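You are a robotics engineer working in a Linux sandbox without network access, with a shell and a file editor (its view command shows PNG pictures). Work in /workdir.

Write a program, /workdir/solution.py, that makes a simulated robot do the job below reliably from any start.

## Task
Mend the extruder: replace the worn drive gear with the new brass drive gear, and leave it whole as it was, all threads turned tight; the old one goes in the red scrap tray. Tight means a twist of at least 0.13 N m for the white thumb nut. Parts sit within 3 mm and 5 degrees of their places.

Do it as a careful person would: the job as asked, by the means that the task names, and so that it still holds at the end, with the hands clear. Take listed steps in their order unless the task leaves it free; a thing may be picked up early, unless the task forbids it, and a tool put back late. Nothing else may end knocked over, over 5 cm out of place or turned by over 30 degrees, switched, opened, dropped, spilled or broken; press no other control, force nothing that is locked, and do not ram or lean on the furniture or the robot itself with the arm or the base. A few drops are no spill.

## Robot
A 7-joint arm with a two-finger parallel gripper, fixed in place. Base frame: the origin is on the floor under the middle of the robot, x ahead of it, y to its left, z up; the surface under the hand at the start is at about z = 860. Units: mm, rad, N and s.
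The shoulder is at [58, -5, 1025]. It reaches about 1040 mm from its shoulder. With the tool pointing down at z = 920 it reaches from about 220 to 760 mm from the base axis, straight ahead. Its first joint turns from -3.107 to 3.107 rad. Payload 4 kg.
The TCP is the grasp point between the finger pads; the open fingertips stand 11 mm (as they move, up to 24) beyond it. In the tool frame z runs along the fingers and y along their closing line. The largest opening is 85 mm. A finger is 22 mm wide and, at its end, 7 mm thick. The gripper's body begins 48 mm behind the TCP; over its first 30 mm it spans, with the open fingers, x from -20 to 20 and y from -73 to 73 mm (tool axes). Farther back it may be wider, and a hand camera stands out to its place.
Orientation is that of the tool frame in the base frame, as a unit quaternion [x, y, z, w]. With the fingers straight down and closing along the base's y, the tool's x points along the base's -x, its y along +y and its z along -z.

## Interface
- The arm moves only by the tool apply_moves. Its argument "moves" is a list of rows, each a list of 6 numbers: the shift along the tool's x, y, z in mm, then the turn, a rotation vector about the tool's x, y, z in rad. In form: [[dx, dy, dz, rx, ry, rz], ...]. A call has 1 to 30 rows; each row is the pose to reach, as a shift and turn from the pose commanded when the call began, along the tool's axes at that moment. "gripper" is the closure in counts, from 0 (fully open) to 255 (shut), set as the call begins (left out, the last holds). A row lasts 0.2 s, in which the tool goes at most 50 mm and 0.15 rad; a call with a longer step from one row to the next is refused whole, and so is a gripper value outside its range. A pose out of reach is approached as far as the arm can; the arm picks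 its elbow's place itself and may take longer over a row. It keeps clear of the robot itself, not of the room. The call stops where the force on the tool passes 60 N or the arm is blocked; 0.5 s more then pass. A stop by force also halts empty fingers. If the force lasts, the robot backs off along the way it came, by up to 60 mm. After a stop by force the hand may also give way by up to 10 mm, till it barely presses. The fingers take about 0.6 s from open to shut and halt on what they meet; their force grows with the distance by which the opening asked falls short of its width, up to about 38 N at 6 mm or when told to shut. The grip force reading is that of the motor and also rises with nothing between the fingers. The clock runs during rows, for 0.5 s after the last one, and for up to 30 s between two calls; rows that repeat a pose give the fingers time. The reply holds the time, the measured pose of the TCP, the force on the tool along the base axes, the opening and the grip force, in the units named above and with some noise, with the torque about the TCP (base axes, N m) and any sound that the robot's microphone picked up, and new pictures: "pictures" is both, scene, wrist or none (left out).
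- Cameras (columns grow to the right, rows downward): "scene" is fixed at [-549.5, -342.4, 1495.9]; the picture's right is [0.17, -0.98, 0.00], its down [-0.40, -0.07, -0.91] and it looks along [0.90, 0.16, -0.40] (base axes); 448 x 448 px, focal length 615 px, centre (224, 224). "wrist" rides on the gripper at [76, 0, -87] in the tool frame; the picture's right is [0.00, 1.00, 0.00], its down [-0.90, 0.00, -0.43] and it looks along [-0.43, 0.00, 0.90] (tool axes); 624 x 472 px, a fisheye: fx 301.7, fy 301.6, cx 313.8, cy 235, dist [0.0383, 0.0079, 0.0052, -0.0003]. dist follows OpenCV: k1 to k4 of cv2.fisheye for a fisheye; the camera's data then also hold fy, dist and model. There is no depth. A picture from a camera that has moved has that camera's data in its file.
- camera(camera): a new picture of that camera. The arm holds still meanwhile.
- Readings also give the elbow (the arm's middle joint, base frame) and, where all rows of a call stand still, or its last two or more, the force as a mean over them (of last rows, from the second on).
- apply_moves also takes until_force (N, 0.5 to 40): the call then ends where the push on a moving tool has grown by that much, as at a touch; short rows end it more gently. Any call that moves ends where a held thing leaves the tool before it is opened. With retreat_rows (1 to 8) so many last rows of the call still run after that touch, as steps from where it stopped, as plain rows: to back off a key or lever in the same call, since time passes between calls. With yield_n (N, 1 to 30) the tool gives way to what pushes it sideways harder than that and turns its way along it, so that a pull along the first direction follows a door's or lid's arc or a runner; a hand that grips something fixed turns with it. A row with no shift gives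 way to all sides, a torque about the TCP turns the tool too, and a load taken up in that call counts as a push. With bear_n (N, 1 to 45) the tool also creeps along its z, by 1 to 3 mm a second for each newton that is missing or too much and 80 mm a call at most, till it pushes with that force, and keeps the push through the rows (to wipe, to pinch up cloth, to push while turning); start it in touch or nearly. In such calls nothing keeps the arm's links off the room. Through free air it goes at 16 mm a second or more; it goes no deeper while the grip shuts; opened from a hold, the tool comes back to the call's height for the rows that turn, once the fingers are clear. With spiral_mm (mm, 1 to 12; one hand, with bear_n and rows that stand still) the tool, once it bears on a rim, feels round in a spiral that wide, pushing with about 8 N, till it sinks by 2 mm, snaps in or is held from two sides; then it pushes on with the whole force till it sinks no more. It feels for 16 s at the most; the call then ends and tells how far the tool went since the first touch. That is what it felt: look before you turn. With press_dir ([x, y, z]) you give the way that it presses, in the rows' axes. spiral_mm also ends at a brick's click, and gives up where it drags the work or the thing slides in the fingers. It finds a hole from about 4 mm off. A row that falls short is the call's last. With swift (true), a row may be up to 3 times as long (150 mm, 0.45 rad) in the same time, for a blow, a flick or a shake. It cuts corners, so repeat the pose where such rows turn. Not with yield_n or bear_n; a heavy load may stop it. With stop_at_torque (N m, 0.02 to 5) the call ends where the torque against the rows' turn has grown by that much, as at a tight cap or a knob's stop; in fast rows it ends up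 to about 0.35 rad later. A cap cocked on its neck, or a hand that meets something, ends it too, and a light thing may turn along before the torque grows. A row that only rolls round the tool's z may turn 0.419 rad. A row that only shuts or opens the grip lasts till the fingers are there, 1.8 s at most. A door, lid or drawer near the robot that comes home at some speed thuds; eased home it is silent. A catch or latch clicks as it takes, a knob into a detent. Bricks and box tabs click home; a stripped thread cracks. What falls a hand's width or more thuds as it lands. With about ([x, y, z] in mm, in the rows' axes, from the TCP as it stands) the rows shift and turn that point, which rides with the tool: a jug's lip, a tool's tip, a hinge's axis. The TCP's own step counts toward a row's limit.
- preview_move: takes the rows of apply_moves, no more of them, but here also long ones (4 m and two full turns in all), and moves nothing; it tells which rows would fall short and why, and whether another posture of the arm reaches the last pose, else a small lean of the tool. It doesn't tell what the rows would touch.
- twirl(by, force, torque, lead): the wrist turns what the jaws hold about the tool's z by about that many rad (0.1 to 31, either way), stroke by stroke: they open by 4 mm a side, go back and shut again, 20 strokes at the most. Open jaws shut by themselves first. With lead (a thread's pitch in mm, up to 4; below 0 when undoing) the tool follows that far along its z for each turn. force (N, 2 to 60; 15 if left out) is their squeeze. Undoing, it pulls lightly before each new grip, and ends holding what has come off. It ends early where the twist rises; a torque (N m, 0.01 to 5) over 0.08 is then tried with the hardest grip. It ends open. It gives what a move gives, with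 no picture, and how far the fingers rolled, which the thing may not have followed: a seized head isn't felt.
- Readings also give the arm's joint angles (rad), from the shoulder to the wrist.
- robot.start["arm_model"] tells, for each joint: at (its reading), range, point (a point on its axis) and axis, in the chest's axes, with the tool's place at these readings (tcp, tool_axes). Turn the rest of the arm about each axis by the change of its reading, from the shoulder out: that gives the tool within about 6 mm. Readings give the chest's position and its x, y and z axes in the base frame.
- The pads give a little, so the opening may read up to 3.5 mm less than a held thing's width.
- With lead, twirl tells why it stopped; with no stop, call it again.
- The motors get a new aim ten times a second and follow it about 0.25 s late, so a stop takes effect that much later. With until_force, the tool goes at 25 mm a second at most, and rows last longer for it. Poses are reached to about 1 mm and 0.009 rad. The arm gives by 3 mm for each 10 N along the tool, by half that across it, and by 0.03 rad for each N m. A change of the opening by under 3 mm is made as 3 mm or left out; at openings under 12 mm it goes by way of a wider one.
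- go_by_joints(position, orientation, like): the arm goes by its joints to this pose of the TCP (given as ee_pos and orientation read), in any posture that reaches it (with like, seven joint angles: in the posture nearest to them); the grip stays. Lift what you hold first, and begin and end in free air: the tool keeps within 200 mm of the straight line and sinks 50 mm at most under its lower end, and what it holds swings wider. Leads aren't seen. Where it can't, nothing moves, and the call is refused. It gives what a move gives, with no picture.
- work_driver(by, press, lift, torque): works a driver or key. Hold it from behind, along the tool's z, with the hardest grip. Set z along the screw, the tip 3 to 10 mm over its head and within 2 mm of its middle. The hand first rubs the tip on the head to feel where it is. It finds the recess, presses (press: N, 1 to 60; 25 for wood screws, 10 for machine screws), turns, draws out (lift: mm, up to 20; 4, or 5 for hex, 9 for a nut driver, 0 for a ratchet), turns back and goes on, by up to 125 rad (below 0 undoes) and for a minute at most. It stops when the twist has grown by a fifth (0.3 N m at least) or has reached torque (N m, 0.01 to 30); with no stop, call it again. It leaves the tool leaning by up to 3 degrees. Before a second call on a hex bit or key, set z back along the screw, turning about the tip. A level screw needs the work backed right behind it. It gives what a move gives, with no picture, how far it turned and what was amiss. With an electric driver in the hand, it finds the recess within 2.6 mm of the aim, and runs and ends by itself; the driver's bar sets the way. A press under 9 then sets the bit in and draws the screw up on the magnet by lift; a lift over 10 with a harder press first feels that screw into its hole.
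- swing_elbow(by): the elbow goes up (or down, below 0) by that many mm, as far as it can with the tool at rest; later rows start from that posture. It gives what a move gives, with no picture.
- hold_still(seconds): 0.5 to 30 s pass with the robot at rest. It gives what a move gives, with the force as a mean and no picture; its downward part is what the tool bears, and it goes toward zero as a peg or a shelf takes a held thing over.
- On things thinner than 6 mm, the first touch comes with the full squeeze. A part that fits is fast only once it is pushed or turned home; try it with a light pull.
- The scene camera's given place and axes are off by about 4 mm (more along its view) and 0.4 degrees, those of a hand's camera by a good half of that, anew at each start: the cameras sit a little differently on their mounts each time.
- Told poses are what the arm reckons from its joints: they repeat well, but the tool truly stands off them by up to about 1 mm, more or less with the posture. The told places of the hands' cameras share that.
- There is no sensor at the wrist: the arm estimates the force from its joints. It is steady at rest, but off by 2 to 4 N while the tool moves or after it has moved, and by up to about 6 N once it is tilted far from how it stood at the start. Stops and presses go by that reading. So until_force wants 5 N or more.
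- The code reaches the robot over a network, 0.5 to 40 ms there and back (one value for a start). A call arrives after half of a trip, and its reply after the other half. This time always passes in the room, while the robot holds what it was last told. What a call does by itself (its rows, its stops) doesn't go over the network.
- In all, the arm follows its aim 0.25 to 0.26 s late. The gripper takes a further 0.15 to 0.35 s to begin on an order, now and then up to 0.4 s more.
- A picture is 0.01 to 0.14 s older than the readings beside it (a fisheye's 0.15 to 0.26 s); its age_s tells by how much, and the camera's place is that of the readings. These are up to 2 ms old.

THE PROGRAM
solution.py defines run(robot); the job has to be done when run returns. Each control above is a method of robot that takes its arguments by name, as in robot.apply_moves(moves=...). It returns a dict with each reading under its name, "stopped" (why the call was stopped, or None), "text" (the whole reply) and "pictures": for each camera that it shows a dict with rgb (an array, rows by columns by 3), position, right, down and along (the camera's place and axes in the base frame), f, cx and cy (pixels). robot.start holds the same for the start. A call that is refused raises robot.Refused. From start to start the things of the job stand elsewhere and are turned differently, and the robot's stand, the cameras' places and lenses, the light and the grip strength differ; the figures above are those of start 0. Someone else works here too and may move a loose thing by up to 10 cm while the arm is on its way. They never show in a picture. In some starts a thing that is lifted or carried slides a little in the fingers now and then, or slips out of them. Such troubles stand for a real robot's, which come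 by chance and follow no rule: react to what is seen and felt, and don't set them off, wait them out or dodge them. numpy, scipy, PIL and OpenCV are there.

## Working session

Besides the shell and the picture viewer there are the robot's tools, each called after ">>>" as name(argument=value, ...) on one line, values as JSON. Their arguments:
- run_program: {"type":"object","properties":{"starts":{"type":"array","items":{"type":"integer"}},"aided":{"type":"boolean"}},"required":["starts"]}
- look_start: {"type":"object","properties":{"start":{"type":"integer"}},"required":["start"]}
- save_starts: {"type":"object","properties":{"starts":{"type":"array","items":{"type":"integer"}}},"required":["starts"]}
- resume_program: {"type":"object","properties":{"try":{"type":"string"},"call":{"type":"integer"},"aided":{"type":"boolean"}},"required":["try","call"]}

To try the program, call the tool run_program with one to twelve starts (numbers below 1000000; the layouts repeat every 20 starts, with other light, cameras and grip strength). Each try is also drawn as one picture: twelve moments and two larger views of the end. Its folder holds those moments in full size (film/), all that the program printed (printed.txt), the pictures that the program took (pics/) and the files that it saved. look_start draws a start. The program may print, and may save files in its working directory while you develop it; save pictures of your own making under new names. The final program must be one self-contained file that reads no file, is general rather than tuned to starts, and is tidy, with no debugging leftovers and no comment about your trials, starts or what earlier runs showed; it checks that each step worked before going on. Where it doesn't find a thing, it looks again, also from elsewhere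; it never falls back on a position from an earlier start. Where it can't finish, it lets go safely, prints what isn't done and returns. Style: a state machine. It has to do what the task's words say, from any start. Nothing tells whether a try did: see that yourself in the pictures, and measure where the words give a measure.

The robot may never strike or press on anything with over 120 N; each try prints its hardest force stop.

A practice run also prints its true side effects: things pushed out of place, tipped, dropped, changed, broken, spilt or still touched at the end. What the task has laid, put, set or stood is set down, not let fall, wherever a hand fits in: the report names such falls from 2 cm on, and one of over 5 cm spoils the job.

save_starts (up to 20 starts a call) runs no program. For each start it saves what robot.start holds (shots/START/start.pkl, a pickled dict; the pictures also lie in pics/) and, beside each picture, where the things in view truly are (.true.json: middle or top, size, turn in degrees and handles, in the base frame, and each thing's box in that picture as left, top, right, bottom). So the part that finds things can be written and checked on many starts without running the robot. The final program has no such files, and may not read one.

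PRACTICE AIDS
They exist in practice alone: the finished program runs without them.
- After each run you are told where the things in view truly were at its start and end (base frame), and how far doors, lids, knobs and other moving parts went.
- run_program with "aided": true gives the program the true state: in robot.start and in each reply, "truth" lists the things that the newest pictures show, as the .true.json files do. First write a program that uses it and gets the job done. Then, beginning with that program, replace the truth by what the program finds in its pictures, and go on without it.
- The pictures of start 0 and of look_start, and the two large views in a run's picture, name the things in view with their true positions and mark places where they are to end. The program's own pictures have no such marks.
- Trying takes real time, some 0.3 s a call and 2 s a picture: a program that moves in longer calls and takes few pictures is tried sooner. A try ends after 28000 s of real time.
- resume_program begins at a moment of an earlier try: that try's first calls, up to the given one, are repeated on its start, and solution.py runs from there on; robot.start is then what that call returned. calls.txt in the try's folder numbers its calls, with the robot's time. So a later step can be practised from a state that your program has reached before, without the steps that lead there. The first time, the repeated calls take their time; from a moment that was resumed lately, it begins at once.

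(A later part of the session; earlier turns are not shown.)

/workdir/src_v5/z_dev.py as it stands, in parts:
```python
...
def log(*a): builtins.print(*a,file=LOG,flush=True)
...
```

>>> run_program(starts=[10,11,12,13,14,15,16,17], aided=true)

```text
start 10: the program ran to its end; ended at 1244 s after 413 calls; force stops 0; side effects: ext cover on the floor; picture: runs/031_start10/film.png
truly, at the start (base frame, mm): extruder body middle [375.0, -219.0, 914.0], turned -125.0 degrees; brass drive gear middle [242.0, -302.0, 877.0], turned -135.0 degrees; idler bearing middle [374.0, -233.0, 931.0], turned -125.0 degrees; extruder cover middle [382.0, -223.0, 945.0], turned -125.0 degrees; white thumb nut middle [402.0, -194.0, 955.0], turned -125.0 degrees; white thumb nut middle [361.0, -253.0, 955.0], turned -125.0 degrees; worn drive gear middle [387.0, -215.0, 931.0], turned -125.0 degrees; red scrap tray top [192.0, -393.0, 873.0], turned -135.0 degrees; scrap tray middle [192.0, -393.0, 881.0], turned -135.0 degrees; extruder kit board middle [345.0, -242.0, 868.0], turned -135.0 degrees; amplifier board middle [347.0, -544.0, 865.0], turned -135.0 degrees; relay board middle [287.0, -604.0, 865.0], turned -135.0 degrees; terminal block middle [212.0, -658.0, 867.0], turned 25.0 degrees; extruder leaflet middle [514.0, -372.0, 980.0], turned -135.0 degrees
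truly, at the end (base frame, mm): extruder body middle [376.0, -219.0, 914.0], turned -126.0 degrees; brass drive gear middle [242.0, -301.0, 877.0], turned -135.0 degrees; idler bearing middle [375.0, -233.0, 931.0], turned -126.0 degrees; white thumb nut middle [425.0, -147.0, 875.0], turned -136.0 degrees; white thumb nut middle [472.0, -186.0, 875.0], turned -152.0 degrees; worn drive gear middle [388.0, -215.0, 931.0], turned -126.0 degrees; red scrap tray top [192.0, -393.0, 873.0], turned -135.0 degrees; extruder kit board middle [345.0, -242.0, 868.0], turned -135.0 degrees; scrap tray middle [192.0, -393.0, 881.0], turned -135.0 degrees; extruder leaflet middle [514.0, -372.0, 980.0], turned -135.0 degrees; amplifier board middle [347.0, -544.0, 865.0], turned -135.0 degrees; relay board middle [287.0, -604.0, 865.0], turned -135.0 degrees; iron lead middle [458.0, -613.0, 867.0]; motor test stand flywheel middle [713.0, -203.0, 920.0], turned to -0.0 degrees (shut 0.0, open 360.0)
truly, parts that move: motor test stand flywheel turns from 0 (shut) to 360 (open) degrees: -0 at the start, -0 to -0 on the way, -0 at the end; cell tester test button slides from 0 (shut) to 2 (open) mm: -0 at the start, -0 to -0 on the way, -0 at the end
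LIFT_OFF, cover: it slipped out of the fingers
LAY_FLAT, cover: the fingers didn't close on it
SEARCH, cover: it isn't to be seen
SEARCH, cover: it isn't to be seen
SEARCH, cover: it isn't to be seen
SEARCH, cover: it isn't to be seen
SEARCH, cover: it isn't to be seen
SEARCH, cover: it isn't to be seen

start 11: the program ran to its end; ended at 1130 s after 403 calls; force stops 0; side effects: none; picture: runs/031_start11/film.png
truly, at the start (base frame, mm): extruder body middle [546.0, -149.0, 914.0], turned -144.0 degrees; brass drive gear middle [397.0, -305.0, 877.0], turned -133.0 degrees; idler bearing middle [540.0, -162.0, 931.0], turned -144.0 degrees; extruder cover middle [550.0, -155.0, 945.0], turned -144.0 degrees; white thumb nut middle [579.0, -133.0, 955.0], turned -144.0 degrees; white thumb nut middle [521.0, -176.0, 955.0], turned -144.0 degrees; worn drive gear middle [558.0, -149.0, 931.0], turned -144.0 degrees; red scrap tray top [352.0, -399.0, 873.0], turned -133.0 degrees; scrap tray middle [352.0, -399.0, 881.0], turned -133.0 degrees; extruder kit board middle [497.0, -240.0, 868.0], turned -133.0 degrees; extruder leaflet middle [655.0, -372.0, 980.0], turned -135.0 degrees; amplifier board middle [488.0, -544.0, 865.0], turned -135.0 degrees
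truly, at the end (base frame, mm): extruder body middle [545.0, -149.0, 914.0], turned -143.0 degrees; brass drive gear middle [558.0, -149.0, 931.0], turned -142.0 degrees; idler bearing middle [540.0, -162.0, 931.0], turned -143.0 degrees; extruder cover middle [542.0, -244.0, 873.0], turned 34.0 degrees; white thumb nut middle [466.0, -200.0, 875.0], turned -132.0 degrees; white thumb nut middle [609.0, -72.0, 875.0], turned -130.0 degrees; worn drive gear middle [352.0, -399.0, 881.0], turned -132.0 degrees; red scrap tray top [352.0, -399.0, 873.0], turned -133.0 degrees; scrap tray middle [352.0, -399.0, 881.0], turned -133.0 degrees; extruder kit board middle [497.0, -241.0, 868.0], turned -133.0 degrees; extruder leaflet middle [655.0, -372.0, 980.0], turned -135.0 degrees; amplifier board middle [488.0, -544.0, 865.0], turned -135.0 degrees; relay board middle [428.0, -604.0, 865.0], turned -135.0 degrees; iron lead middle [600.0, -613.0, 867.0]; terminal block middle [354.0, -657.0, 867.0], turned 25.0 degrees; solder reel middle [449.0, -732.0, 874.0], turned -45.0 degrees
truly, parts that move: motor test stand flywheel turns from 0 (shut) to 360 (open) degrees: -0 at the start, -0 to -0 on the way, -0 at the end; cell tester test button slides from 0 (shut) to 2 (open) mm: -0 at the start, -0 to -0 on the way, -0 at the end; reflow plate heat dial turns from 0 (shut) to 140 (open) degrees: 0 at the start, 0 to 0 on the way, 0 at the end; fume extractor fan turns from 0 (shut) to 360 (open) degrees: -0 at the start, -0 to -0 on the way, -0 at the end; bench supply volts dial turns from 0 (shut) to 180 (open) degrees: 0 at the start, 0 to 0 on the way, 0 at the end; soldering station heat dial turns from 0 (shut) to 140 (open) degrees: 0 at the start, 0 to 0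 on the way, 0 at the end
LIFT_OFF, cover: it slipped out of the fingers
PICK_UP, cover: it slipped out of the fingers
PICK_UP, cover: it slipped out of the fingers
PICK_UP, cover: the fingers met something on the way down
PICK_UP, cover: the fingers met something on the way down
PICK_UP, cover: the fingers met something on the way down
PICK_UP, cover: the fingers met something on the way down
PICK_UP, cover: the fingers met something on the way down
PICK_UP, cover: the fingers met something on the way down

start 12: the program ran to its end; ended at 1092 s after 399 calls; force stops 0; side effects: none; picture: runs/031_start12/film.png
truly, at the start (base frame, mm): extruder body middle [456.0, -102.0, 914.0], turned -143.0 degrees; brass drive gear middle [354.0, -193.0, 877.0], turned -136.0 degrees; extruder cover middle [461.0, -108.0, 945.0], turned -143.0 degrees; white thumb nut middle [490.0, -87.0, 955.0], turned -143.0 degrees; white thumb nut middle [432.0, -130.0, 955.0], turned -143.0 degrees; worn drive gear middle [469.0, -102.0, 931.0], turned -143.0 degrees; red scrap tray top [303.0, -283.0, 873.0], turned -136.0 degrees; extruder kit board middle [458.0, -135.0, 868.0], turned -136.0 degrees
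truly, at the end (base frame, mm): extruder body middle [456.0, -102.0, 914.0], turned -143.0 degrees; brass drive gear middle [469.0, -103.0, 931.0], turned -143.0 degrees; idler bearing middle [451.0, -116.0, 931.0], turned -143.0 degrees; extruder cover middle [466.0, -28.0, 873.0], turned -158.0 degrees; white thumb nut middle [521.0, -47.0, 875.0], turned -139.0 degrees; white thumb nut middle [419.0, -199.0, 875.0], turned -139.0 degrees; worn drive gear middle [302.0, -285.0, 881.0], turned -136.0 degrees; red scrap tray top [303.0, -284.0, 873.0], turned -136.0 degrees; extruder kit board middle [458.0, -135.0, 868.0], turned -136.0 degrees; extruder leaflet middle [585.0, -301.0, 980.0], turned -135.0 degrees; potentiometer middle [758.0, 24.0, 873.0], turned -20.0 degrees; scrap tray middle [303.0, -284.0, 881.0], turned -136.0 degrees; motor test stand flywheel middle [784.0, -133.0, 920.0], turned to -0.0 degrees (shut 0.0, open 360.0); motor test stand middle [792.0, -141.0, 897.0], turned -135.0 degrees; test lead middle [826.0, -236.0, 880.0]
truly, parts that move: motor test stand flywheel turns from 0 (shut) to 360 (open) degrees: -0 at the start, -0 to -0 on the way, -0 at the end; cell tester test button slides from 0 (shut) to 2 (open) mm: -0 at the start, -0 to -0 on the way, -0 at the end; cell tester spring contact slides from 0 (shut) to 4 (open) mm: -0 at the start, -0 to -0 on the way, -0 at the end
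LIFT_OFF, cover: it slipped out of the fingers
PICK_UP, cover: the fingers met something on the way down
PICK_UP, cover: the fingers met something on the way down
PICK_UP, cover: the fingers met something on the way down
PICK_UP, cover: the fingers met something on the way down
PICK_UP, cover: the fingers met something on the way down
PICK_UP, cover: the fingers met something on the way down
PICK_UP, cover: the fingers met something on the way down
PICK_UP, cover: the fingers met something on the way down

start 13: the program ran to its end; ended at 979 s after 346 calls; force stops 0; side effects: none; picture: runs/031_start13/film.png
truly, at the start (base frame, mm): extruder body middle [654.0, -188.0, 914.0], turned -138.0 degrees; brass drive gear middle [469.0, -292.0, 877.0], turned -137.0 degrees; idler bearing middle [650.0, -202.0, 931.0], turned -138.0 degrees; extruder cover middle [659.0, -194.0, 945.0], turned -138.0 degrees; white thumb nut middle [686.0, -169.0, 955.0], turned -138.0 degrees; white thumb nut middle [633.0, -218.0, 955.0], turned -138.0 degrees; worn drive gear middle [667.0, -187.0, 931.0], turned -138.0 degrees; red scrap tray top [416.0, -382.0, 873.0], turned -137.0 degrees
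truly, at the end (base frame, mm): extruder body middle [654.0, -188.0, 914.0], turned -137.0 degrees; brass drive gear middle [667.0, -187.0, 931.0], turned -139.0 degrees; idler bearing middle [650.0, -202.0, 931.0], turned -138.0 degrees; extruder cover middle [584.0, -218.0, 881.0], turned -79.0 degrees; white thumb nut middle [556.0, -225.0, 875.0], turned -145.0 degrees; white thumb nut middle [598.0, -284.0, 875.0], turned -141.0 degrees; worn drive gear middle [417.0, -380.0, 881.0], turned -137.0 degrees; red scrap tray top [417.0, -382.0, 873.0], turned -137.0 degrees; extruder kit board middle [574.0, -235.0, 868.0], turned -137.0 degrees; extruder leaflet middle [691.0, -408.0, 980.0], turned -135.0 degrees; scrap tray middle [417.0, -382.0, 881.0], turned -137.0 degrees; motor test stand flywheel middle [890.0, -239.0, 920.0], turned to -0.0 degrees (shut 0.0, open 360.0); motor test stand middle [898.0, -247.0, 897.0], turned -135.0 degrees; potentiometer middle [872.0, -132.0, 873.0], turned -22.0 degrees; amplifier board middle [523.0, -580.0, 865.0], turned -135.0 degrees; relay board middle [463.0, -640.0, 865.0], turned -135.0 degrees
truly, parts that move: motor test stand flywheel turns from 0 (shut) to 360 (open) degrees: -0 at the start, -0 to -0 on the way, -0 at the end; cell tester test button slides from 0 (shut) to 2 (open) mm: -0 at the start, -0 to -0 on the way, -0 at the end; cell tester spring contact slides from 0 (shut) to 4 (open) mm: -0 at the start, -0 to -0 on the way, -0 at the end
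LIFT_OFF, cover: it slipped out of the fingers
PICK_UP, first thumb nut: the fingers met something on the way down
PICK_UP, first thumb nut: the fingers met something on the way down
LAY_FLAT, cover: the fingers didn't close on it
PICK_UP, cover: the fingers met something on the way down
LAY_FLAT, cover: the fingers didn't close on it
LAY_FLAT, cover: the fingers didn't close on it

start 14: the program ran to its end; ended at 1250 s after 397 calls; force stops 0; side effects: none; picture: runs/031_start14/film.png
truly, at the start (base frame, mm): extruder body middle [589.0, -312.0, 914.0], turned -125.0 degrees; brass drive gear middle [455.0, -382.0, 877.0], turned -137.0 degrees; idler bearing middle [589.0, -326.0, 931.0], turned -125.0 degrees; extruder cover middle [596.0, -316.0, 945.0], turned -125.0 degrees; white thumb nut middle [617.0, -287.0, 955.0], turned -125.0 degrees; white thumb nut middle [575.0, -346.0, 955.0], turned -125.0 degrees; worn drive gear middle [602.0, -308.0, 931.0], turned -125.0 degrees; red scrap tray top [403.0, -472.0, 873.0], turned -137.0 degrees; extruder kit board middle [559.0, -324.0, 868.0], turned -137.0 degrees
truly, at the end (base frame, mm): extruder body middle [589.0, -312.0, 914.0], turned -125.0 degrees; brass drive gear middle [473.0, -352.0, 879.0], turned -121.0 degrees; idler bearing middle [589.0, -326.0, 931.0], turned -125.0 degrees; extruder cover middle [513.0, -339.0, 880.0], turned -125.0 degrees; white thumb nut middle [647.0, -244.0, 875.0], turned -150.0 degrees; white thumb nut middle [488.0, -324.0, 875.0], turned -168.0 degrees; worn drive gear middle [403.0, -472.0, 881.0], turned -137.0 degrees; red scrap tray top [403.0, -472.0, 873.0], turned -137.0 degrees; extruder kit board middle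 [559.0, -324.0, 868.0], turned -137.0 degrees; potentiometer middle [943.0, -128.0, 873.0], turned -60.0 degrees; cross screwdriver middle [962.0, 29.0, 875.0], turned -20.0 degrees; motor test stand flywheel middle [925.0, -274.0, 920.0], turned to -0.0 degrees (shut 0.0, open 360.0); motor test stand middle [933.0, -282.0, 897.0], turned -135.0 degrees; extruder leaflet middle [726.0, -443.0, 980.0], turned -135.0 degrees
truly, parts that move: motor test stand flywheel turns from 0 (shut) to 360 (open) degrees: -0 at the start, -0 to -0 on the way, -0 at the end; cell tester test button slides from 0 (shut) to 2 (open) mm: -0 at the start, -0 to -0 on the way, -0 at the end; soldering station heat dial turns from 0 (shut) to 140 (open) degrees: 0 at the start, 0 to 0 on the way, 0 at the end; cell tester spring contact slides from 0 (shut) to 4 (open) mm: -0 at the start, -0 to -0 on the way, -0 at the end
LIFT_OFF, cover: it slipped out of the fingers
PICK_UP, second thumb nut: the fingers met something on the way down
PICK_UP, second thumb nut: the fingers met something on the way down
PICK_UP, second thumb nut: the fingers met something on the way down
PICK_UP, second thumb nut: the fingers met something on the way down
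PICK_UP, second thumb nut: the fingers met something on the way down
PUT_ON, brass gear: it slipped out of the fingers
LAY_FLAT, cover: it doesn't come off

start 15: the program ran to its end; ended at 1446 s after 652 calls; force stops 0; side effects: none; picture: runs/031_start15/film.png
truly, at the start (base frame, mm): extruder body middle [556.0, -140.0, 914.0], turned -143.0 degrees; brass drive gear middle [400.0, -287.0, 877.0], turned -136.0 degrees; idler bearing middle [551.0, -154.0, 931.0], turned -143.0 degrees; extruder cover middle [561.0, -146.0, 945.0], turned -143.0 degrees; white thumb nut middle [589.0, -124.0, 955.0], turned -143.0 degrees; white thumb nut middle [532.0, -168.0, 955.0], turned -143.0 degrees; worn drive gear middle [569.0, -140.0, 931.0], turned -143.0 degrees; red scrap tray top [349.0, -378.0, 873.0], turned -136.0 degrees; extruder kit board middle [504.0, -229.0, 868.0], turned -136.0 degrees; extruder leaflet middle [655.0, -372.0, 980.0], turned -135.0 degrees; potentiometer middle [809.0, -87.0, 873.0], turned -45.0 degrees; scrap tray middle [349.0, -378.0, 881.0], turned -136.0 degrees
truly, at the end (base frame, mm): extruder body middle [556.0, -140.0, 914.0], turned -143.0 degrees; brass drive gear middle [568.0, -139.0, 931.0], turned -141.0 degrees; idler bearing middle [550.0, -153.0, 931.0], turned -142.0 degrees; extruder cover middle [655.0, -248.0, 876.0], turned -135.0 degrees; white thumb nut middle [471.0, -189.0, 875.0], turned -136.0 degrees; white thumb nut middle [520.0, -237.0, 875.0], turned -146.0 degrees; worn drive gear middle [348.0, -379.0, 881.0], turned -136.0 degrees; red scrap tray top [349.0, -378.0, 873.0], turned -136.0 degrees; extruder kit board middle [504.0, -229.0, 868.0], turned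 -136.0 degrees; potentiometer middle [809.0, -87.0, 873.0], turned -45.0 degrees; extruder leaflet middle [655.0, -372.0, 980.0], turned -135.0 degrees; motor test stand flywheel middle [854.0, -203.0, 920.0], turned to -0.0 degrees (shut 0.0, open 360.0); motor test stand middle [863.0, -212.0, 897.0], turned -135.0 degrees; cross screwdriver middle [891.0, 99.0, 875.0], turned -20.0 degrees; cell tester test button middle [955.0, -27.0, 882.0], slid to -0.0 (shut 0.0, open 2.0); test lead middle [896.0, -307.0, 880.0]
truly, parts that move: motor test stand flywheel turns from 0 (shut) to 360 (open) degrees: -0 at the start, -0 to -0 on the way, -0 at the end; cell tester test button slides from 0 (shut) to 2 (open) mm: -0 at the start, -0 to -0 on the way, -0 at the end; cell tester spring contact slides from 0 (shut) to 4 (open) mm: -0 at the start, -0 to -0 on the way, -0 at the end; bench supply volts dial turns from 0 (shut) to 180 (open) degrees: 0 at the start, 0 to 0 on the way, 0 at the end; bench supply power button slides from 0 (shut) to 2 (open) mm: -0 at the start, -0 to -0 on the way, -0 at the end
LIFT_OFF, cover: it slipped out of the fingers
PICK_UP, first thumb nut: the fingers met something on the way down
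PICK_UP, cover: the fingers met something on the way down
PARK, first thumb nut: something is in the way under it
PICK_UP, cover: it slipped out of the fingers
PICK_UP, cover: it slipped out of the fingers
PICK_UP, cover: it slipped out of the fingers
LAY_FLAT, cover: the fingers didn't close on it
LAY_FLAT, cover: the fingers didn't close on it
LAY_FLAT, cover: the fingers didn't close on it
LAY_FLAT, cover: the fingers didn't close on it
LAY_FLAT, cover: the fingers didn't close on it
LAY_FLAT, cover: the fingers didn't close on it

start 16: the program ran to its end; ended at 1154 s after 484 calls; force stops 0; side effects: none; picture: runs/031_start16/film.png
truly, at the start (base frame, mm): extruder body middle [560.0, -171.0, 914.0], turned -160.0 degrees; brass drive gear middle [410.0, -294.0, 877.0], turned -133.0 degrees; idler bearing middle [551.0, -182.0, 931.0], turned -160.0 degrees; extruder cover middle [563.0, -178.0, 945.0], turned -160.0 degrees; white thumb nut middle [597.0, -166.0, 955.0], turned -160.0 degrees; white thumb nut middle [529.0, -190.0, 955.0], turned -160.0 degrees; worn drive gear middle [573.0, -175.0, 931.0], turned -160.0 degrees; red scrap tray top [365.0, -388.0, 873.0], turned -133.0 degrees; extruder kit board middle [510.0, -229.0, 868.0], turned -133.0 degrees
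truly, at the end (base frame, mm): extruder body middle [561.0, -171.0, 914.0], turned -161.0 degrees; brass drive gear middle [573.0, -175.0, 931.0], turned -161.0 degrees; idler bearing middle [552.0, -182.0, 931.0], turned -161.0 degrees; extruder cover middle [641.0, -233.0, 870.0], turned -140.0 degrees; white thumb nut middle [510.0, -260.0, 875.0], turned -136.0 degrees; white thumb nut middle [582.0, -77.0, 875.0], turned -134.0 degrees; worn drive gear middle [365.0, -387.0, 881.0], turned -132.0 degrees; red scrap tray top [365.0, -388.0, 873.0], turned -133.0 degrees; extruder leaflet middle [659.0, -378.0, 980.0], turned -137.0 degrees; extruder kit board middle [510.0, -229.0, 868.0], turned -133.0 degrees; motor test stand flywheel middle [854.0, -203.0, 920.0], turned to -0.0 degrees (shut 0.0, open 360.0); motor test stand middle [863.0, -212.0, 897.0], turned -135.0 degrees; potentiometer middle [816.0, -51.0, 873.0], turned -13.0 degrees; scrap tray middle [365.0, -388.0, 881.0], turned -133.0 degrees
truly, parts that move: motor test stand flywheel turns from 0 (shut) to 360 (open) degrees: -0 at the start, -0 to -0 on the way, -0 at the end; cell tester test button slides from 0 (shut) to 2 (open) mm: -0 at the start, -0 to -0 on the way, -0 at the end; bench supply volts dial turns from 0 (shut) to 180 (open) degrees: 0 at the start, 0 to 0 on the way, 0 at the end; cell tester spring contact slides from 0 (shut) to 4 (open) mm: -0 at the start, -0 to -0 on the way, -0 at the end; bench supply power button slides from 0 (shut) to 2 (open) mm: -0 at the start, -0 to -0 on the way, -0 at the end; soldering station power button slides from 0 (shut) to 2 (open) mm: -0 at the start, -0 to -0 on the way, -0 at the end; soldering station heat dial turns from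 0 (shut) to 140 (open) degrees: 0 at the start, 0 to 0 on the way, 0 at the end
LIFT_OFF, cover: it slipped out of the fingers
PICK_UP, cover: it slipped out of the fingers
LAY_FLAT, cover: the fingers didn't close on it
PICK_UP, cover: the fingers met something on the way down
PICK_UP, cover: the fingers met something on the way down
LAY_FLAT, cover: the fingers didn't close on it
LAY_FLAT, cover: the fingers didn't close on it
LAY_FLAT, cover: the fingers didn't close on it
PICK_UP, cover: the fingers met something on the way down
PICK_UP, cover: the fingers met something on the way down

start 17: the program ran to its end; ended at 1261 s after 392 calls; force stops 0; side effects: none; picture: runs/031_start17/film.png
truly, at the start (base frame, mm): extruder body middle [515.0, -170.0, 914.0], turned -132.0 degrees; brass drive gear middle [396.0, -238.0, 877.0], turned -135.0 degrees; idler bearing middle [513.0, -185.0, 931.0], turned -132.0 degrees; extruder cover middle [521.0, -175.0, 945.0], turned -132.0 degrees; white thumb nut middle [545.0, -149.0, 955.0], turned -132.0 degrees; white thumb nut middle [497.0, -202.0, 955.0], turned -132.0 degrees; worn drive gear middle [528.0, -168.0, 931.0], turned -132.0 degrees; red scrap tray top [347.0, -330.0, 873.0], turned -135.0 degrees; extruder kit board middle [499.0, -178.0, 868.0], turned -135.0 degrees
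truly, at the end (base frame, mm): extruder body middle [515.0, -170.0, 914.0], turned -131.0 degrees; brass drive gear middle [528.0, -167.0, 931.0], turned -132.0 degrees; idler bearing middle [513.0, -185.0, 931.0], turned -131.0 degrees; extruder cover middle [553.0, -109.0, 886.0], turned -39.0 degrees; white thumb nut middle [571.0, -106.0, 876.0], turned -136.0 degrees; worn drive gear middle [346.0, -330.0, 881.0], turned -136.0 degrees; red scrap tray top [347.0, -330.0, 873.0], turned -135.0 degrees; potentiometer middle [828.0, 0.0, 873.0], turned -11.0 degrees; motor test stand flywheel middle [854.0, -133.0, 920.0], turned to -0.0 degrees (shut 0.0, open 360.0); extruder kit board middle [499.0, -178.0, 868.0], turned -135.0 degrees; motor test stand middle [863.0, -141.0, 897.0], turned -135.0 degrees; cross screwdriver middle [891.0, 170.0, 875.0], turned -20.0 degrees; extruder leaflet middle [655.0, -301.0, 980.0], turned -135.0 degrees; cell tester middle [1004.0, 29.0, 877.0], turned -135.0 degrees
truly, parts that move: motor test stand flywheel turns from 0 (shut) to 360 (open) degrees: -0 at the start, -0 to -0 on the way, -0 at the end; cell tester test button slides from 0 (shut) to 2 (open) mm: -0 at the start, -0 to -0 on the way, -0 at the end
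LIFT_OFF, cover: it slipped out of the fingers
PICK_UP, cover: it slipped out of the fingers
PICK_UP, cover: it slipped out of the fingers
PICK_UP, first thumb nut: the fingers didn't close on it
PICK_UP, first thumb nut: the fingers didn't close on it
```

```bash
cd /workdir; cat > ev.sh <<'EOF'
#!/bin/bash
# events after first injection
for d in "$@"; do echo "=== $d"; sed -n '/INJECT/,$p' $d/log.txt | grep -E "^STATE (LAY|PICK|PARK|LIFT|SEARCH)|INJECT|RECOVERED|PRINT|SLANT|   close|height" | sed -e 's/ grasp.*pose/ pose/' -e 's/ body.*//' -e 's/array//g' -e 's/  */ /g' | cut -c1-130 | head -${N:-45}; done
EOF
chmod +x ev.sh; N=32 ./ev.sh runs/031_start1{0,1,2,3}
```

```text
=== runs/031_start10
INJECT 0.684578131912699 [ 44.94 -54.77 75.8 ] -11.894737684332625
PRINT LIFT_OFF, cover: it slipped out of the fingers
STATE SEARCH first thumb nut t 534.6 call 104 pose None
STATE SEARCH second thumb nut t 537.6 call 107 pose None
STATE SEARCH cover t 540.6 call 110 pose None
 SLANT [ 291.1 -164.9 903. 67.4] -> (([ 280.45, -164.17, 868.26]), ([ 72.7 , 6.99, -24.3 ]))
STATE LAY_FLAT cover t 563.2 call 126 pose None
PRINT LAY_FLAT, cover: the fingers didn't close on it
STATE SEARCH first thumb nut t 575.9 call 133 pose None
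STATE SEARCH second thumb nut t 578.6 call 136 pose None
STATE SEARCH cover t 581.6 call 139 pose None
PRINT SEARCH, cover: it isn't to be seen
STATE SEARCH first thumb nut t 649.0 call 171 pose None
STATE SEARCH second thumb nut t 652.0 call 174 pose None
STATE SEARCH brass gear t 668.0 call 177 pose None
STATE SEARCH cover t 673.4 call 180 pose None
PRINT SEARCH, cover: it isn't to be seen
STATE SEARCH first thumb nut t 740.9 call 212 pose None
STATE SEARCH second thumb nut t 747.5 call 215 pose None
STATE SEARCH brass gear t 750.9 call 218 pose None
STATE SEARCH cover t 759.4 call 221 pose None
PRINT SEARCH, cover: it isn't to be seen
STATE SEARCH first thumb nut t 827.8 call 253 pose None
STATE SEARCH second thumb nut t 828.9 call 255 pose None
STATE SEARCH brass gear t 831.8 call 258 pose None
STATE SEARCH cover t 835.2 call 261 pose None
PRINT SEARCH, cover: it isn't to be seen
STATE SEARCH first thumb nut t 901.0 call 292 pose None
STATE SEARCH second thumb nut t 902.1 call 294 pose None
STATE SEARCH brass gear t 904.9 call 297 pose None
STATE SEARCH cover t 914.3 call 303 pose None
PRINT SEARCH, cover: it isn't to be seen
=== runs/031_start11
INJECT 0.7816757071123971 [22.21 14.98 76.1 ] 1.5538955670126093
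PRINT LIFT_OFF, cover: it slipped out of the fingers
STATE SEARCH first thumb nut t 554.1 call 102 pose None
STATE SEARCH second thumb nut t 556.2 call 105 pose None
STATE SEARCH cover t 559.9 call 108 pose None
STATE SEARCH brass gear t 563.4 call 111 pose None
STATE LIFT_OFF worn gear t 566.7 call 114 pose None
STATE PICK_UP brass gear t 595.0 call 136 pose [ 397.5 -305. 885. 180. ]
 close brass gear [ 440.1 -344.5 885. 235.7] lean 0.0
 close brass gear [ 439.9 -344.7 885. 234.1] lean 0.0
 height brass gear -0.16728838596600326
STATE PICK_UP cover t 631.0 call 167 pose [ 591.8 -251.6 877. -124. ]
 close cover [ 591.3 -251.6 877. -123.8] lean 0.0
RECOVERED
INJECT 0.7837344074668449 [26.16 32.88 76. ] 2.3253758124983563
PRINT PICK_UP, cover: it slipped out of the fingers
STATE SEARCH first thumb nut t 656.7 call 187 pose None
STATE SEARCH second thumb nut t 659.1 call 190 pose None
STATE SEARCH cover t 663.0 call 193 pose None
STATE PICK_UP cover t 666.4 call 196 pose [ 580.9 -253.6 877. -171.6]
 close cover [ 580.8 -253.5 877. -171.7] lean 0.0
RECOVERED
INJECT 0.4386350493625343 [60.63 66.43 76.4 ] -0.9349516277953405
PRINT PICK_UP, cover: it slipped out of the fingers
STATE SEARCH first thumb nut t 701.4 call 212 pose None
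STATE SEARCH second thumb nut t 703.8 call 215 pose None
STATE SEARCH cover t 707.5 call 218 pose None
STATE PICK_UP cover t 711.3 call 221 pose [ 542.1 -244.1 877. -146.2]
 close cover [ 541.7 -244.2 877. -146.2] lean 0.0
PRINT PICK_UP, cover: the fingers met something on the way down
STATE SEARCH first thumb nut t 727.0 call 231 pose None
STATE SEARCH second thumb nut t 733.1 call 234 pose None
=== runs/031_start12
INJECT 0.5352004562598873 [-78.46 -9.77 75.8 ] 12.606726068288097
PRINT LIFT_OFF, cover: it slipped out of the fingers
STATE SEARCH first thumb nut t 561.0 call 104 pose None
STATE SEARCH second thumb nut t 563.3 call 107 pose None
STATE SEARCH cover t 567.0 call 110 pose None
STATE SEARCH brass gear t 570.7 call 113 pose None
STATE LIFT_OFF worn gear t 574.2 call 116 pose None
STATE PICK_UP brass gear t 600.1 call 137 pose [ 353.4 -193. 885. 180. ]
 close brass gear [ 353. -192.7 885. 218.7] lean 0.0
 height brass gear 1.277340031282165
STATE PICK_UP cover t 629.6 call 164 pose [ 465. -28.3 877. -157.5]
 close cover [ 465.4 -28.1 877. -157.9] lean 0.0
PRINT PICK_UP, cover: the fingers met something on the way down
STATE SEARCH first thumb nut t 644.5 call 175 pose None
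STATE SEARCH second thumb nut t 650.5 call 178 pose None
STATE SEARCH cover t 654.5 call 181 pose None
STATE PICK_UP cover t 658.3 call 184 pose [ 465.1 -28.1 877. -157.9]
 close cover [ 465.4 -28.1 877. -157.8] lean 0.0
PRINT PICK_UP, cover: the fingers met something on the way down
STATE SEARCH first thumb nut t 679.0 call 197 pose None
STATE SEARCH second thumb nut t 681.3 call 200 pose None
STATE SEARCH cover t 685.6 call 203 pose None
STATE PICK_UP cover t 689.0 call 206 pose [ 465.3 -27.8 877. -157.8]
 close cover [ 465.3 -28.1 877. -157.9] lean 0.0
PRINT PICK_UP, cover: the fingers met something on the way down
STATE SEARCH first thumb nut t 703.6 call 216 pose None
STATE SEARCH second thumb nut t 706.1 call 219 pose None
STATE SEARCH cover t 710.5 call 222 pose None
STATE PICK_UP cover t 714.6 call 225 pose [ 465.3 -27.9 877. -158. ]
 close cover [ 465.2 -28.3 877. -157.8] lean 0.0
PRINT PICK_UP, cover: the fingers met something on the way down
STATE SEARCH first thumb nut t 732.9 call 237 pose None
=== runs/031_start13
INJECT 0.5382806403481113 [ 66.01 -29.52 76.7 ] -4.371853465864095
PRINT LIFT_OFF, cover: it slipped out of the fingers
STATE SEARCH first thumb nut t 539.1 call 104 pose None
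STATE PICK_UP first thumb nut t 541.5 call 107 pose [ 536.6 -234.4 882. 0. ]
 close first thumb nut [ 533.2 -234.2 889. 3.9] lean 27.0
 close first thumb nut [ 536.9 -234.3 882. 222.8] lean 180.0
 close first thumb nut [ 536.3 -234.6 882. 222.8] lean 180.0
STATE SEARCH first thumb nut t 618.7 call 132 pose None
STATE PICK_UP first thumb nut t 624.4 call 136 pose [ 550.6 -230.8 892.2 152. ]
 close first thumb nut [ 550.4 -230.6 892.2 151.7] lean 90.0
PRINT PICK_UP, first thumb nut: the fingers met something on the way down
STATE SEARCH first thumb nut t 659.2 call 147 pose None
STATE PICK_UP first thumb nut t 662.7 call 150 pose [ 550.4 -231.2 892.2 150.9]
 close first thumb nut [ 550.3 -230.3 892.2 151. ] lean 90.0
STATE SEARCH first thumb nut t 711.8 call 165 pose None
STATE PICK_UP first thumb nut t 715.9 call 168 pose [ 554.3 -224. 889. 541.2]
 close first thumb nut [ 555.1 -224.4 882. 222.8] lean 0.0
 close first thumb nut [ 554.8 -224.4 882. 222.8] lean 0.0
PRINT PICK_UP, first thumb nut: the fingers met something on the way down
STATE SEARCH first thumb nut t 738.7 call 185 pose None
STATE SEARCH second thumb nut t 741.3 call 188 pose None
STATE SEARCH cover t 744.8 call 191 pose None
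 SLANT [ 588.3 -215.7 903. 98.4] -> (([ 584.08, -218.28, 882.96]), ([ 99.97, -0.25, -29.63]))
STATE LAY_FLAT cover t 766.1 call 206 pose None
PRINT LAY_FLAT, cover: the fingers didn't close on it
STATE SEARCH first thumb nut t 778.7 call 215 pose None
STATE SEARCH second thumb nut t 783.6 call 218 pose None
STATE SEARCH cover t 791.0 call 221 pose None
STATE SEARCH brass gear t 793.9 call 224 pose None
STATE LIFT_OFF worn gear t 802.9 call 227 pose None
STATE PICK_UP brass gear t 830.6 call 248 pose [ 469.1 -291.3 885. 180. ]
 close brass gear [ 468.9 -291.3 885. 226. ] lean 0.0
```

```bash
cd /workdir; N=40 ./ev.sh runs/031_start1{4,7}; N=75 ./ev.sh runs/031_start1{5,6} | grep -v "STATE SEARCH"
```

```text
=== runs/031_start14
INJECT 0.05043981777867834 [ 82.37 -66.82 76. ] -11.279308320346509
PRINT LIFT_OFF, cover: it slipped out of the fingers
STATE SEARCH first thumb nut t 541.4 call 105 pose None
STATE SEARCH second thumb nut t 544.0 call 108 pose None
STATE PICK_UP second thumb nut t 585.6 call 117 pose [ 491.1 -336.8 889. 149.2]
 close second thumb nut [ 492.5 -336.9 889. 121.2] lean 27.0
PRINT PICK_UP, second thumb nut: the fingers met something on the way down
STATE SEARCH first thumb nut t 631.2 call 133 pose None
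STATE SEARCH second thumb nut t 635.2 call 136 pose None
STATE PICK_UP second thumb nut t 639.2 call 139 pose [ 492.9 -337.2 889. 448.7]
 close second thumb nut [ 492.1 -337.9 889. 145.5] lean 27.0
PRINT PICK_UP, second thumb nut: the fingers met something on the way down
STATE SEARCH first thumb nut t 686.1 call 157 pose None
STATE SEARCH second thumb nut t 689.9 call 160 pose None
STATE PICK_UP second thumb nut t 694.3 call 163 pose [ 494.1 -339.2 889. 308.2]
 close second thumb nut [ 492.2 -338.4 889. 514.8] lean 27.0
PRINT PICK_UP, second thumb nut: the fingers met something on the way down
STATE SEARCH first thumb nut t 740.7 call 179 pose None
STATE PICK_UP first thumb nut t 744.3 call 182 pose [ 647.4 -244.3 889. 261.5]
 close first thumb nut [ 647.5 -244. 882. 223.3] lean 0.0
 close first thumb nut [ 647.5 -243.4 882. 223.3] lean 0.0
STATE PARK first thumb nut t 764.3 call 196 pose None
STATE SEARCH second thumb nut t 775.6 call 203 pose None
STATE PICK_UP second thumb nut t 779.9 call 207 pose [ 492.6 -339.2 889. 221.9]
 close second thumb nut [ 493.8 -338.2 882. 223.3] lean 0.0
 close second thumb nut [ 494.1 -338.3 882. 223.3] lean 0.0
PRINT PICK_UP, second thumb nut: the fingers met something on the way down
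STATE SEARCH first thumb nut t 807.6 call 222 pose None
STATE SEARCH second thumb nut t 810.3 call 225 pose None
STATE PICK_UP second thumb nut t 813.5 call 228 pose [ 494.3 -338.7 889. 142.3]
 close second thumb nut [ 495.2 -339.1 882. 223.3] lean 0.0
 close second thumb nut [ 496. -339.3 889. 260.4] lean 27.0
 close second thumb nut [ 494.6 -339.2 889. 154.6] lean 27.0
PRINT PICK_UP, second thumb nut: the fingers met something on the way down
STATE SEARCH first thumb nut t 900.2 call 256 pose None
STATE SEARCH second thumb nut t 903.7 call 259 pose None
STATE SEARCH cover t 907.7 call 262 pose None
STATE SEARCH brass gear t 912.6 call 265 pose None
STATE LIFT_OFF worn gear t 919.3 call 269 pose None
STATE PICK_UP brass gear t 950.6 call 294 pose [ 454.8 -381.3 885. 180. ]
=== runs/031_start17
INJECT 0.2505358544983305 [-60.74 -36.99 76.1 ] 1.4366707060019461
PRINT LIFT_OFF, cover: it slipped out of the fingers
STATE SEARCH first thumb nut t 546.5 call 104 pose None
STATE SEARCH second thumb nut t 548.7 call 107 pose None
STATE SEARCH cover t 552.5 call 110 pose None
 SLANT [466.4 -65.9 903. 62.2] -> (([453.01, -59.34, 865.36]), ([ 66.64, 5.22, -23.43]))
STATE LAY_FLAT cover t 575.3 call 125 pose None
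STATE SEARCH cover t 604.3 call 137 pose None
STATE SEARCH brass gear t 612.4 call 141 pose None
STATE LIFT_OFF worn gear t 619.5 call 144 pose None
STATE PICK_UP brass gear t 646.4 call 166 pose [ 396.3 -238.4 885. 180. ]
 close brass gear [ 395.9 -238.5 885. 222.9] lean 0.0
 height brass gear 0.8663277638106592
STATE PICK_UP cover t 676.8 call 194 pose [531.3 -59.7 877. 225.1]
 close cover [531.1 -59.9 877. 225. ] lean 0.0
RECOVERED
INJECT 0.5548792094212058 [-59.03 -46.59 75.9 ] -1.7740001120540778
PRINT PICK_UP, cover: it slipped out of the fingers
STATE SEARCH first thumb nut t 697.2 call 214 pose None
STATE SEARCH second thumb nut t 699.1 call 217 pose None
STATE SEARCH cover t 702.8 call 220 pose None
STATE PICK_UP cover t 706.3 call 223 pose [ 503.9 -75.9 877. -135.6]
 close cover [ 503.8 -76.2 877. -135.7] lean 0.0
RECOVERED
INJECT 0.8588470947036145 [-31.95 -33.89 75.4 ] 12.476023622040989
PRINT PICK_UP, cover: it slipped out of the fingers
STATE SEARCH first thumb nut t 729.8 call 242 pose None
STATE PICK_UP first thumb nut t 748.8 call 248 pose [579. 8.3 892.2 335.5]
 close first thumb nut None lean 0.0
STATE SEARCH first thumb nut t 780.3 call 257 pose None
STATE PICK_UP first thumb nut t 797.1 call 261 pose [600.8 27.5 892.2 493.5]
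 close first thumb nut [620.8 46.7 892.2 134.8] lean 90.0
 close first thumb nut [622. 47.5 892.2 494.3] lean 90.0
PRINT PICK_UP, first thumb nut: the fingers didn't close on it
STATE SEARCH first thumb nut t 854.9 call 286 pose None
STATE PICK_UP first thumb nut t 859.0 call 289 pose [ 573.3 -104.3 891.5 58.2]
 close first thumb nut None lean 0.0
STATE SEARCH first thumb nut t 879.6 call 297 pose None
STATE PICK_UP first thumb nut t 891.4 call 301 pose [581.2 13.2 892.2 313.2]
 close first thumb nut [ 571.5 -104.9 889. 278.5] lean 27.0
=== runs/031_start15
INJECT 0.015914912926050184 [88.42 64.34 8.3 ] 6.574986365797292
PRINT LIFT_OFF, cover: it slipped out of the fingers
STATE PICK_UP first thumb nut t 553.4 call 108 pose [ 521.1 -238. 892.2 127.7]
 close first thumb nut [ 521.3 -239.3 892.2 133.9] lean 90.0
PRINT PICK_UP, first thumb nut: the fingers met something on the way down
STATE PICK_UP first thumb nut t 609.0 call 126 pose [ 521.9 -240.3 889. 140.9]
 close first thumb nut [ 521.8 -239.7 889. 491.5] lean 27.0
 SLANT [ 547.5 -259.3 903. 41.4] -> (([ 544.02, -265.84, 872.12]), ([ 43.9 , -2.5 , -19.32]))
STATE LAY_FLAT cover t 689.0 call 164 pose None
STATE LIFT_OFF worn gear t 737.4 call 185 pose None
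STATE PICK_UP brass gear t 764.6 call 207 pose [ 400.5 -287.3 885. 180. ]
 close brass gear [ 400.3 -287.4 885. 228.8] lean 0.0
 height brass gear -0.19257206481677258
STATE PICK_UP cover t 800.5 call 241 pose [ 449.3 -261.3 877. 223.3]
 close cover [ 448. -256.3 877. 218.2] lean 0.0
PRINT PICK_UP, cover: the fingers met something on the way down
STATE PICK_UP first thumb nut t 815.2 call 258 pose [ 473.9 -266.4 889. 137.3]
 close first thumb nut [ 473.8 -266.8 889. 487.4] lean 27.0
STATE PICK_UP first thumb nut t 890.3 call 286 pose [ 560.4 -195.3 904.2 306.3]
 close first thumb nut [660. -61.6 882. 223.9] lean 0.0
 close first thumb nut [660.2 -61.3 882. 223.9] lean 0.0
STATE PARK first thumb nut t 946.0 call 306 pose None
PRINT PARK, first thumb nut: something is in the way under it
STATE PARK first thumb nut t 955.3 call 312 pose None
STATE PICK_UP cover t 987.4 call 330 pose [ 447.1 -253.6 877. 219.7]
 close cover [ 447.1 -254.3 877. 219.7] lean 0.0
RECOVERED
INJECT 0.10778891692515513 [ 86.68 -13.02 75.8 ] 6.784122643491502
PRINT PICK_UP, cover: it slipped out of the fingers
STATE PICK_UP cover t 1020.6 call 360 pose [ 418.7 -208.3 877. -88.5]
 close cover [ 419.4 -209. 877. -88.8] lean 0.0
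RECOVERED
INJECT 0.2898510347845259 [10.35 14.26 75.3 ] 3.5493592625702775
PRINT PICK_UP, cover: it slipped out of the fingers
STATE PICK_UP cover t 1056.0 call 387 pose [ 601.9 -248.8 877. -154.2]
 close cover [ 601.5 -248.9 877. -154.4] lean 0.0
RECOVERED
INJECT 0.2390996883892349 [ 2.03 7.66 76.6 ] 0.28894584507399834
PRINT PICK_UP, cover: it slipped out of the fingers
 height cover 99
 SLANT [ 649.7 -234.5 903. 46.6] -> (([ 655.77, -248.02, 874.68]), ([ 45.03, 0.25, -61. ]))
STATE LAY_FLAT cover t 1126.8 call 436 pose None
PRINT LAY_FLAT, cover: the fingers didn't close on it
 height cover 99
 SLANT [ 645.7 -243.9 903. 46.6] -> (([ 655.78, -248.02, 874.18]), ([ 45.15, 0.84, -60.53]))
STATE LAY_FLAT cover t 1193.6 call 474 pose None
PRINT LAY_FLAT, cover: the fingers didn't close on it
 height cover 99
 SLANT [ 655.4 -229.3 903. 46.6] -> (([ 655.73, -248.15, 874.42]), ([ 45.05, 0.25, -60.56]))
=== runs/031_start16
INJECT 0.7005573562827129 [67.19 59.72 75.7 ] 23.536287668164984
PRINT LIFT_OFF, cover: it slipped out of the fingers
STATE LIFT_OFF worn gear t 558.9 call 115 pose None
STATE PICK_UP brass gear t 587.9 call 139 pose [ 409.6 -293.9 885. 180. ]
 close brass gear [ 409.4 -294. 885. 222.7] lean 0.0
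 height brass gear 0.40231068800198955
STATE PICK_UP cover t 621.3 call 170 pose [ 560.4 -300.7 877. -120.6]
 close cover [ 560.3 -300.8 877. -120.6] lean 0.0
RECOVERED
PRINT PICK_UP, cover: it slipped out of the fingers
 SLANT [ 633.7 -228.1 903. 36.3] -> (([ 640.14, -233.5 , 869.6 ]), ([39.38, 2.11, 23.13]))
STATE LAY_FLAT cover t 680.6 call 209 pose None
PRINT LAY_FLAT, cover: the fingers didn't close on it
STATE PICK_UP cover t 708.4 call 225 pose [ 642.6 -233.4 868. 220.1]
 close cover [ 639.7 -234.4 868. 220.1] lean 0.0
PRINT PICK_UP, cover: the fingers met something on the way down
STATE PICK_UP first thumb nut t 735.9 call 241 pose [ 509.9 -262.6 889. 237.7]
 close first thumb nut [ 510. -261.7 882. 227.4] lean 0.0
 close first thumb nut [ 510.3 -261.8 882. 227.4] lean 0.0
STATE PARK first thumb nut t 755.8 call 258 pose None
STATE PICK_UP cover t 775.6 call 272 pose [ 640.9 -234.6 868. 220.4]
 close cover [ 639.7 -234.5 868. 220. ] lean 0.0
PRINT PICK_UP, cover: the fingers met something on the way down
 SLANT [ 645.2 -218. 903. 41.4] -> (([ 640.19, -233.89, 869.26]), ([39.44, 1.73, 22.53]))
STATE LAY_FLAT cover t 821.3 call 303 pose None
PRINT LAY_FLAT, cover: the fingers didn't close on it
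 SLANT [ 635. -220.1 903. 36.3] -> (([ 640.17, -233.78, 869.24]), ([39.55, 1.96, 21.87]))
STATE LAY_FLAT cover t 861.9 call 331 pose None
PRINT LAY_FLAT, cover: the fingers didn't close on it
 SLANT [ 638.4 -211.8 903. 36.3] -> (([ 640.34, -234.04, 869.18]), ([39.5 , 2.32, 23.05]))
STATE LAY_FLAT cover t 903.4 call 359 pose None
PRINT LAY_FLAT, cover: the fingers didn't close on it
 SLANT [ 420.9 -515.4 903. 41.4] -> None
STATE PICK_UP cover t 1009.1 call 412 pose [ 641.5 -234.4 868. 220. ]
 close cover [ 641. -233. 868. 219.5] lean 0.0
PRINT PICK_UP, cover: the fingers met something on the way down
 SLANT [ 421. -514.4 903. 41.4] -> None
STATE PICK_UP cover t 1125.0 call 468 pose [ 639.3 -236.4 868. 221. ]
 close cover [ 640.3 -234.8 868. 220.2] lean 0.0
PRINT PICK_UP, cover: the fingers met something on the way down
```

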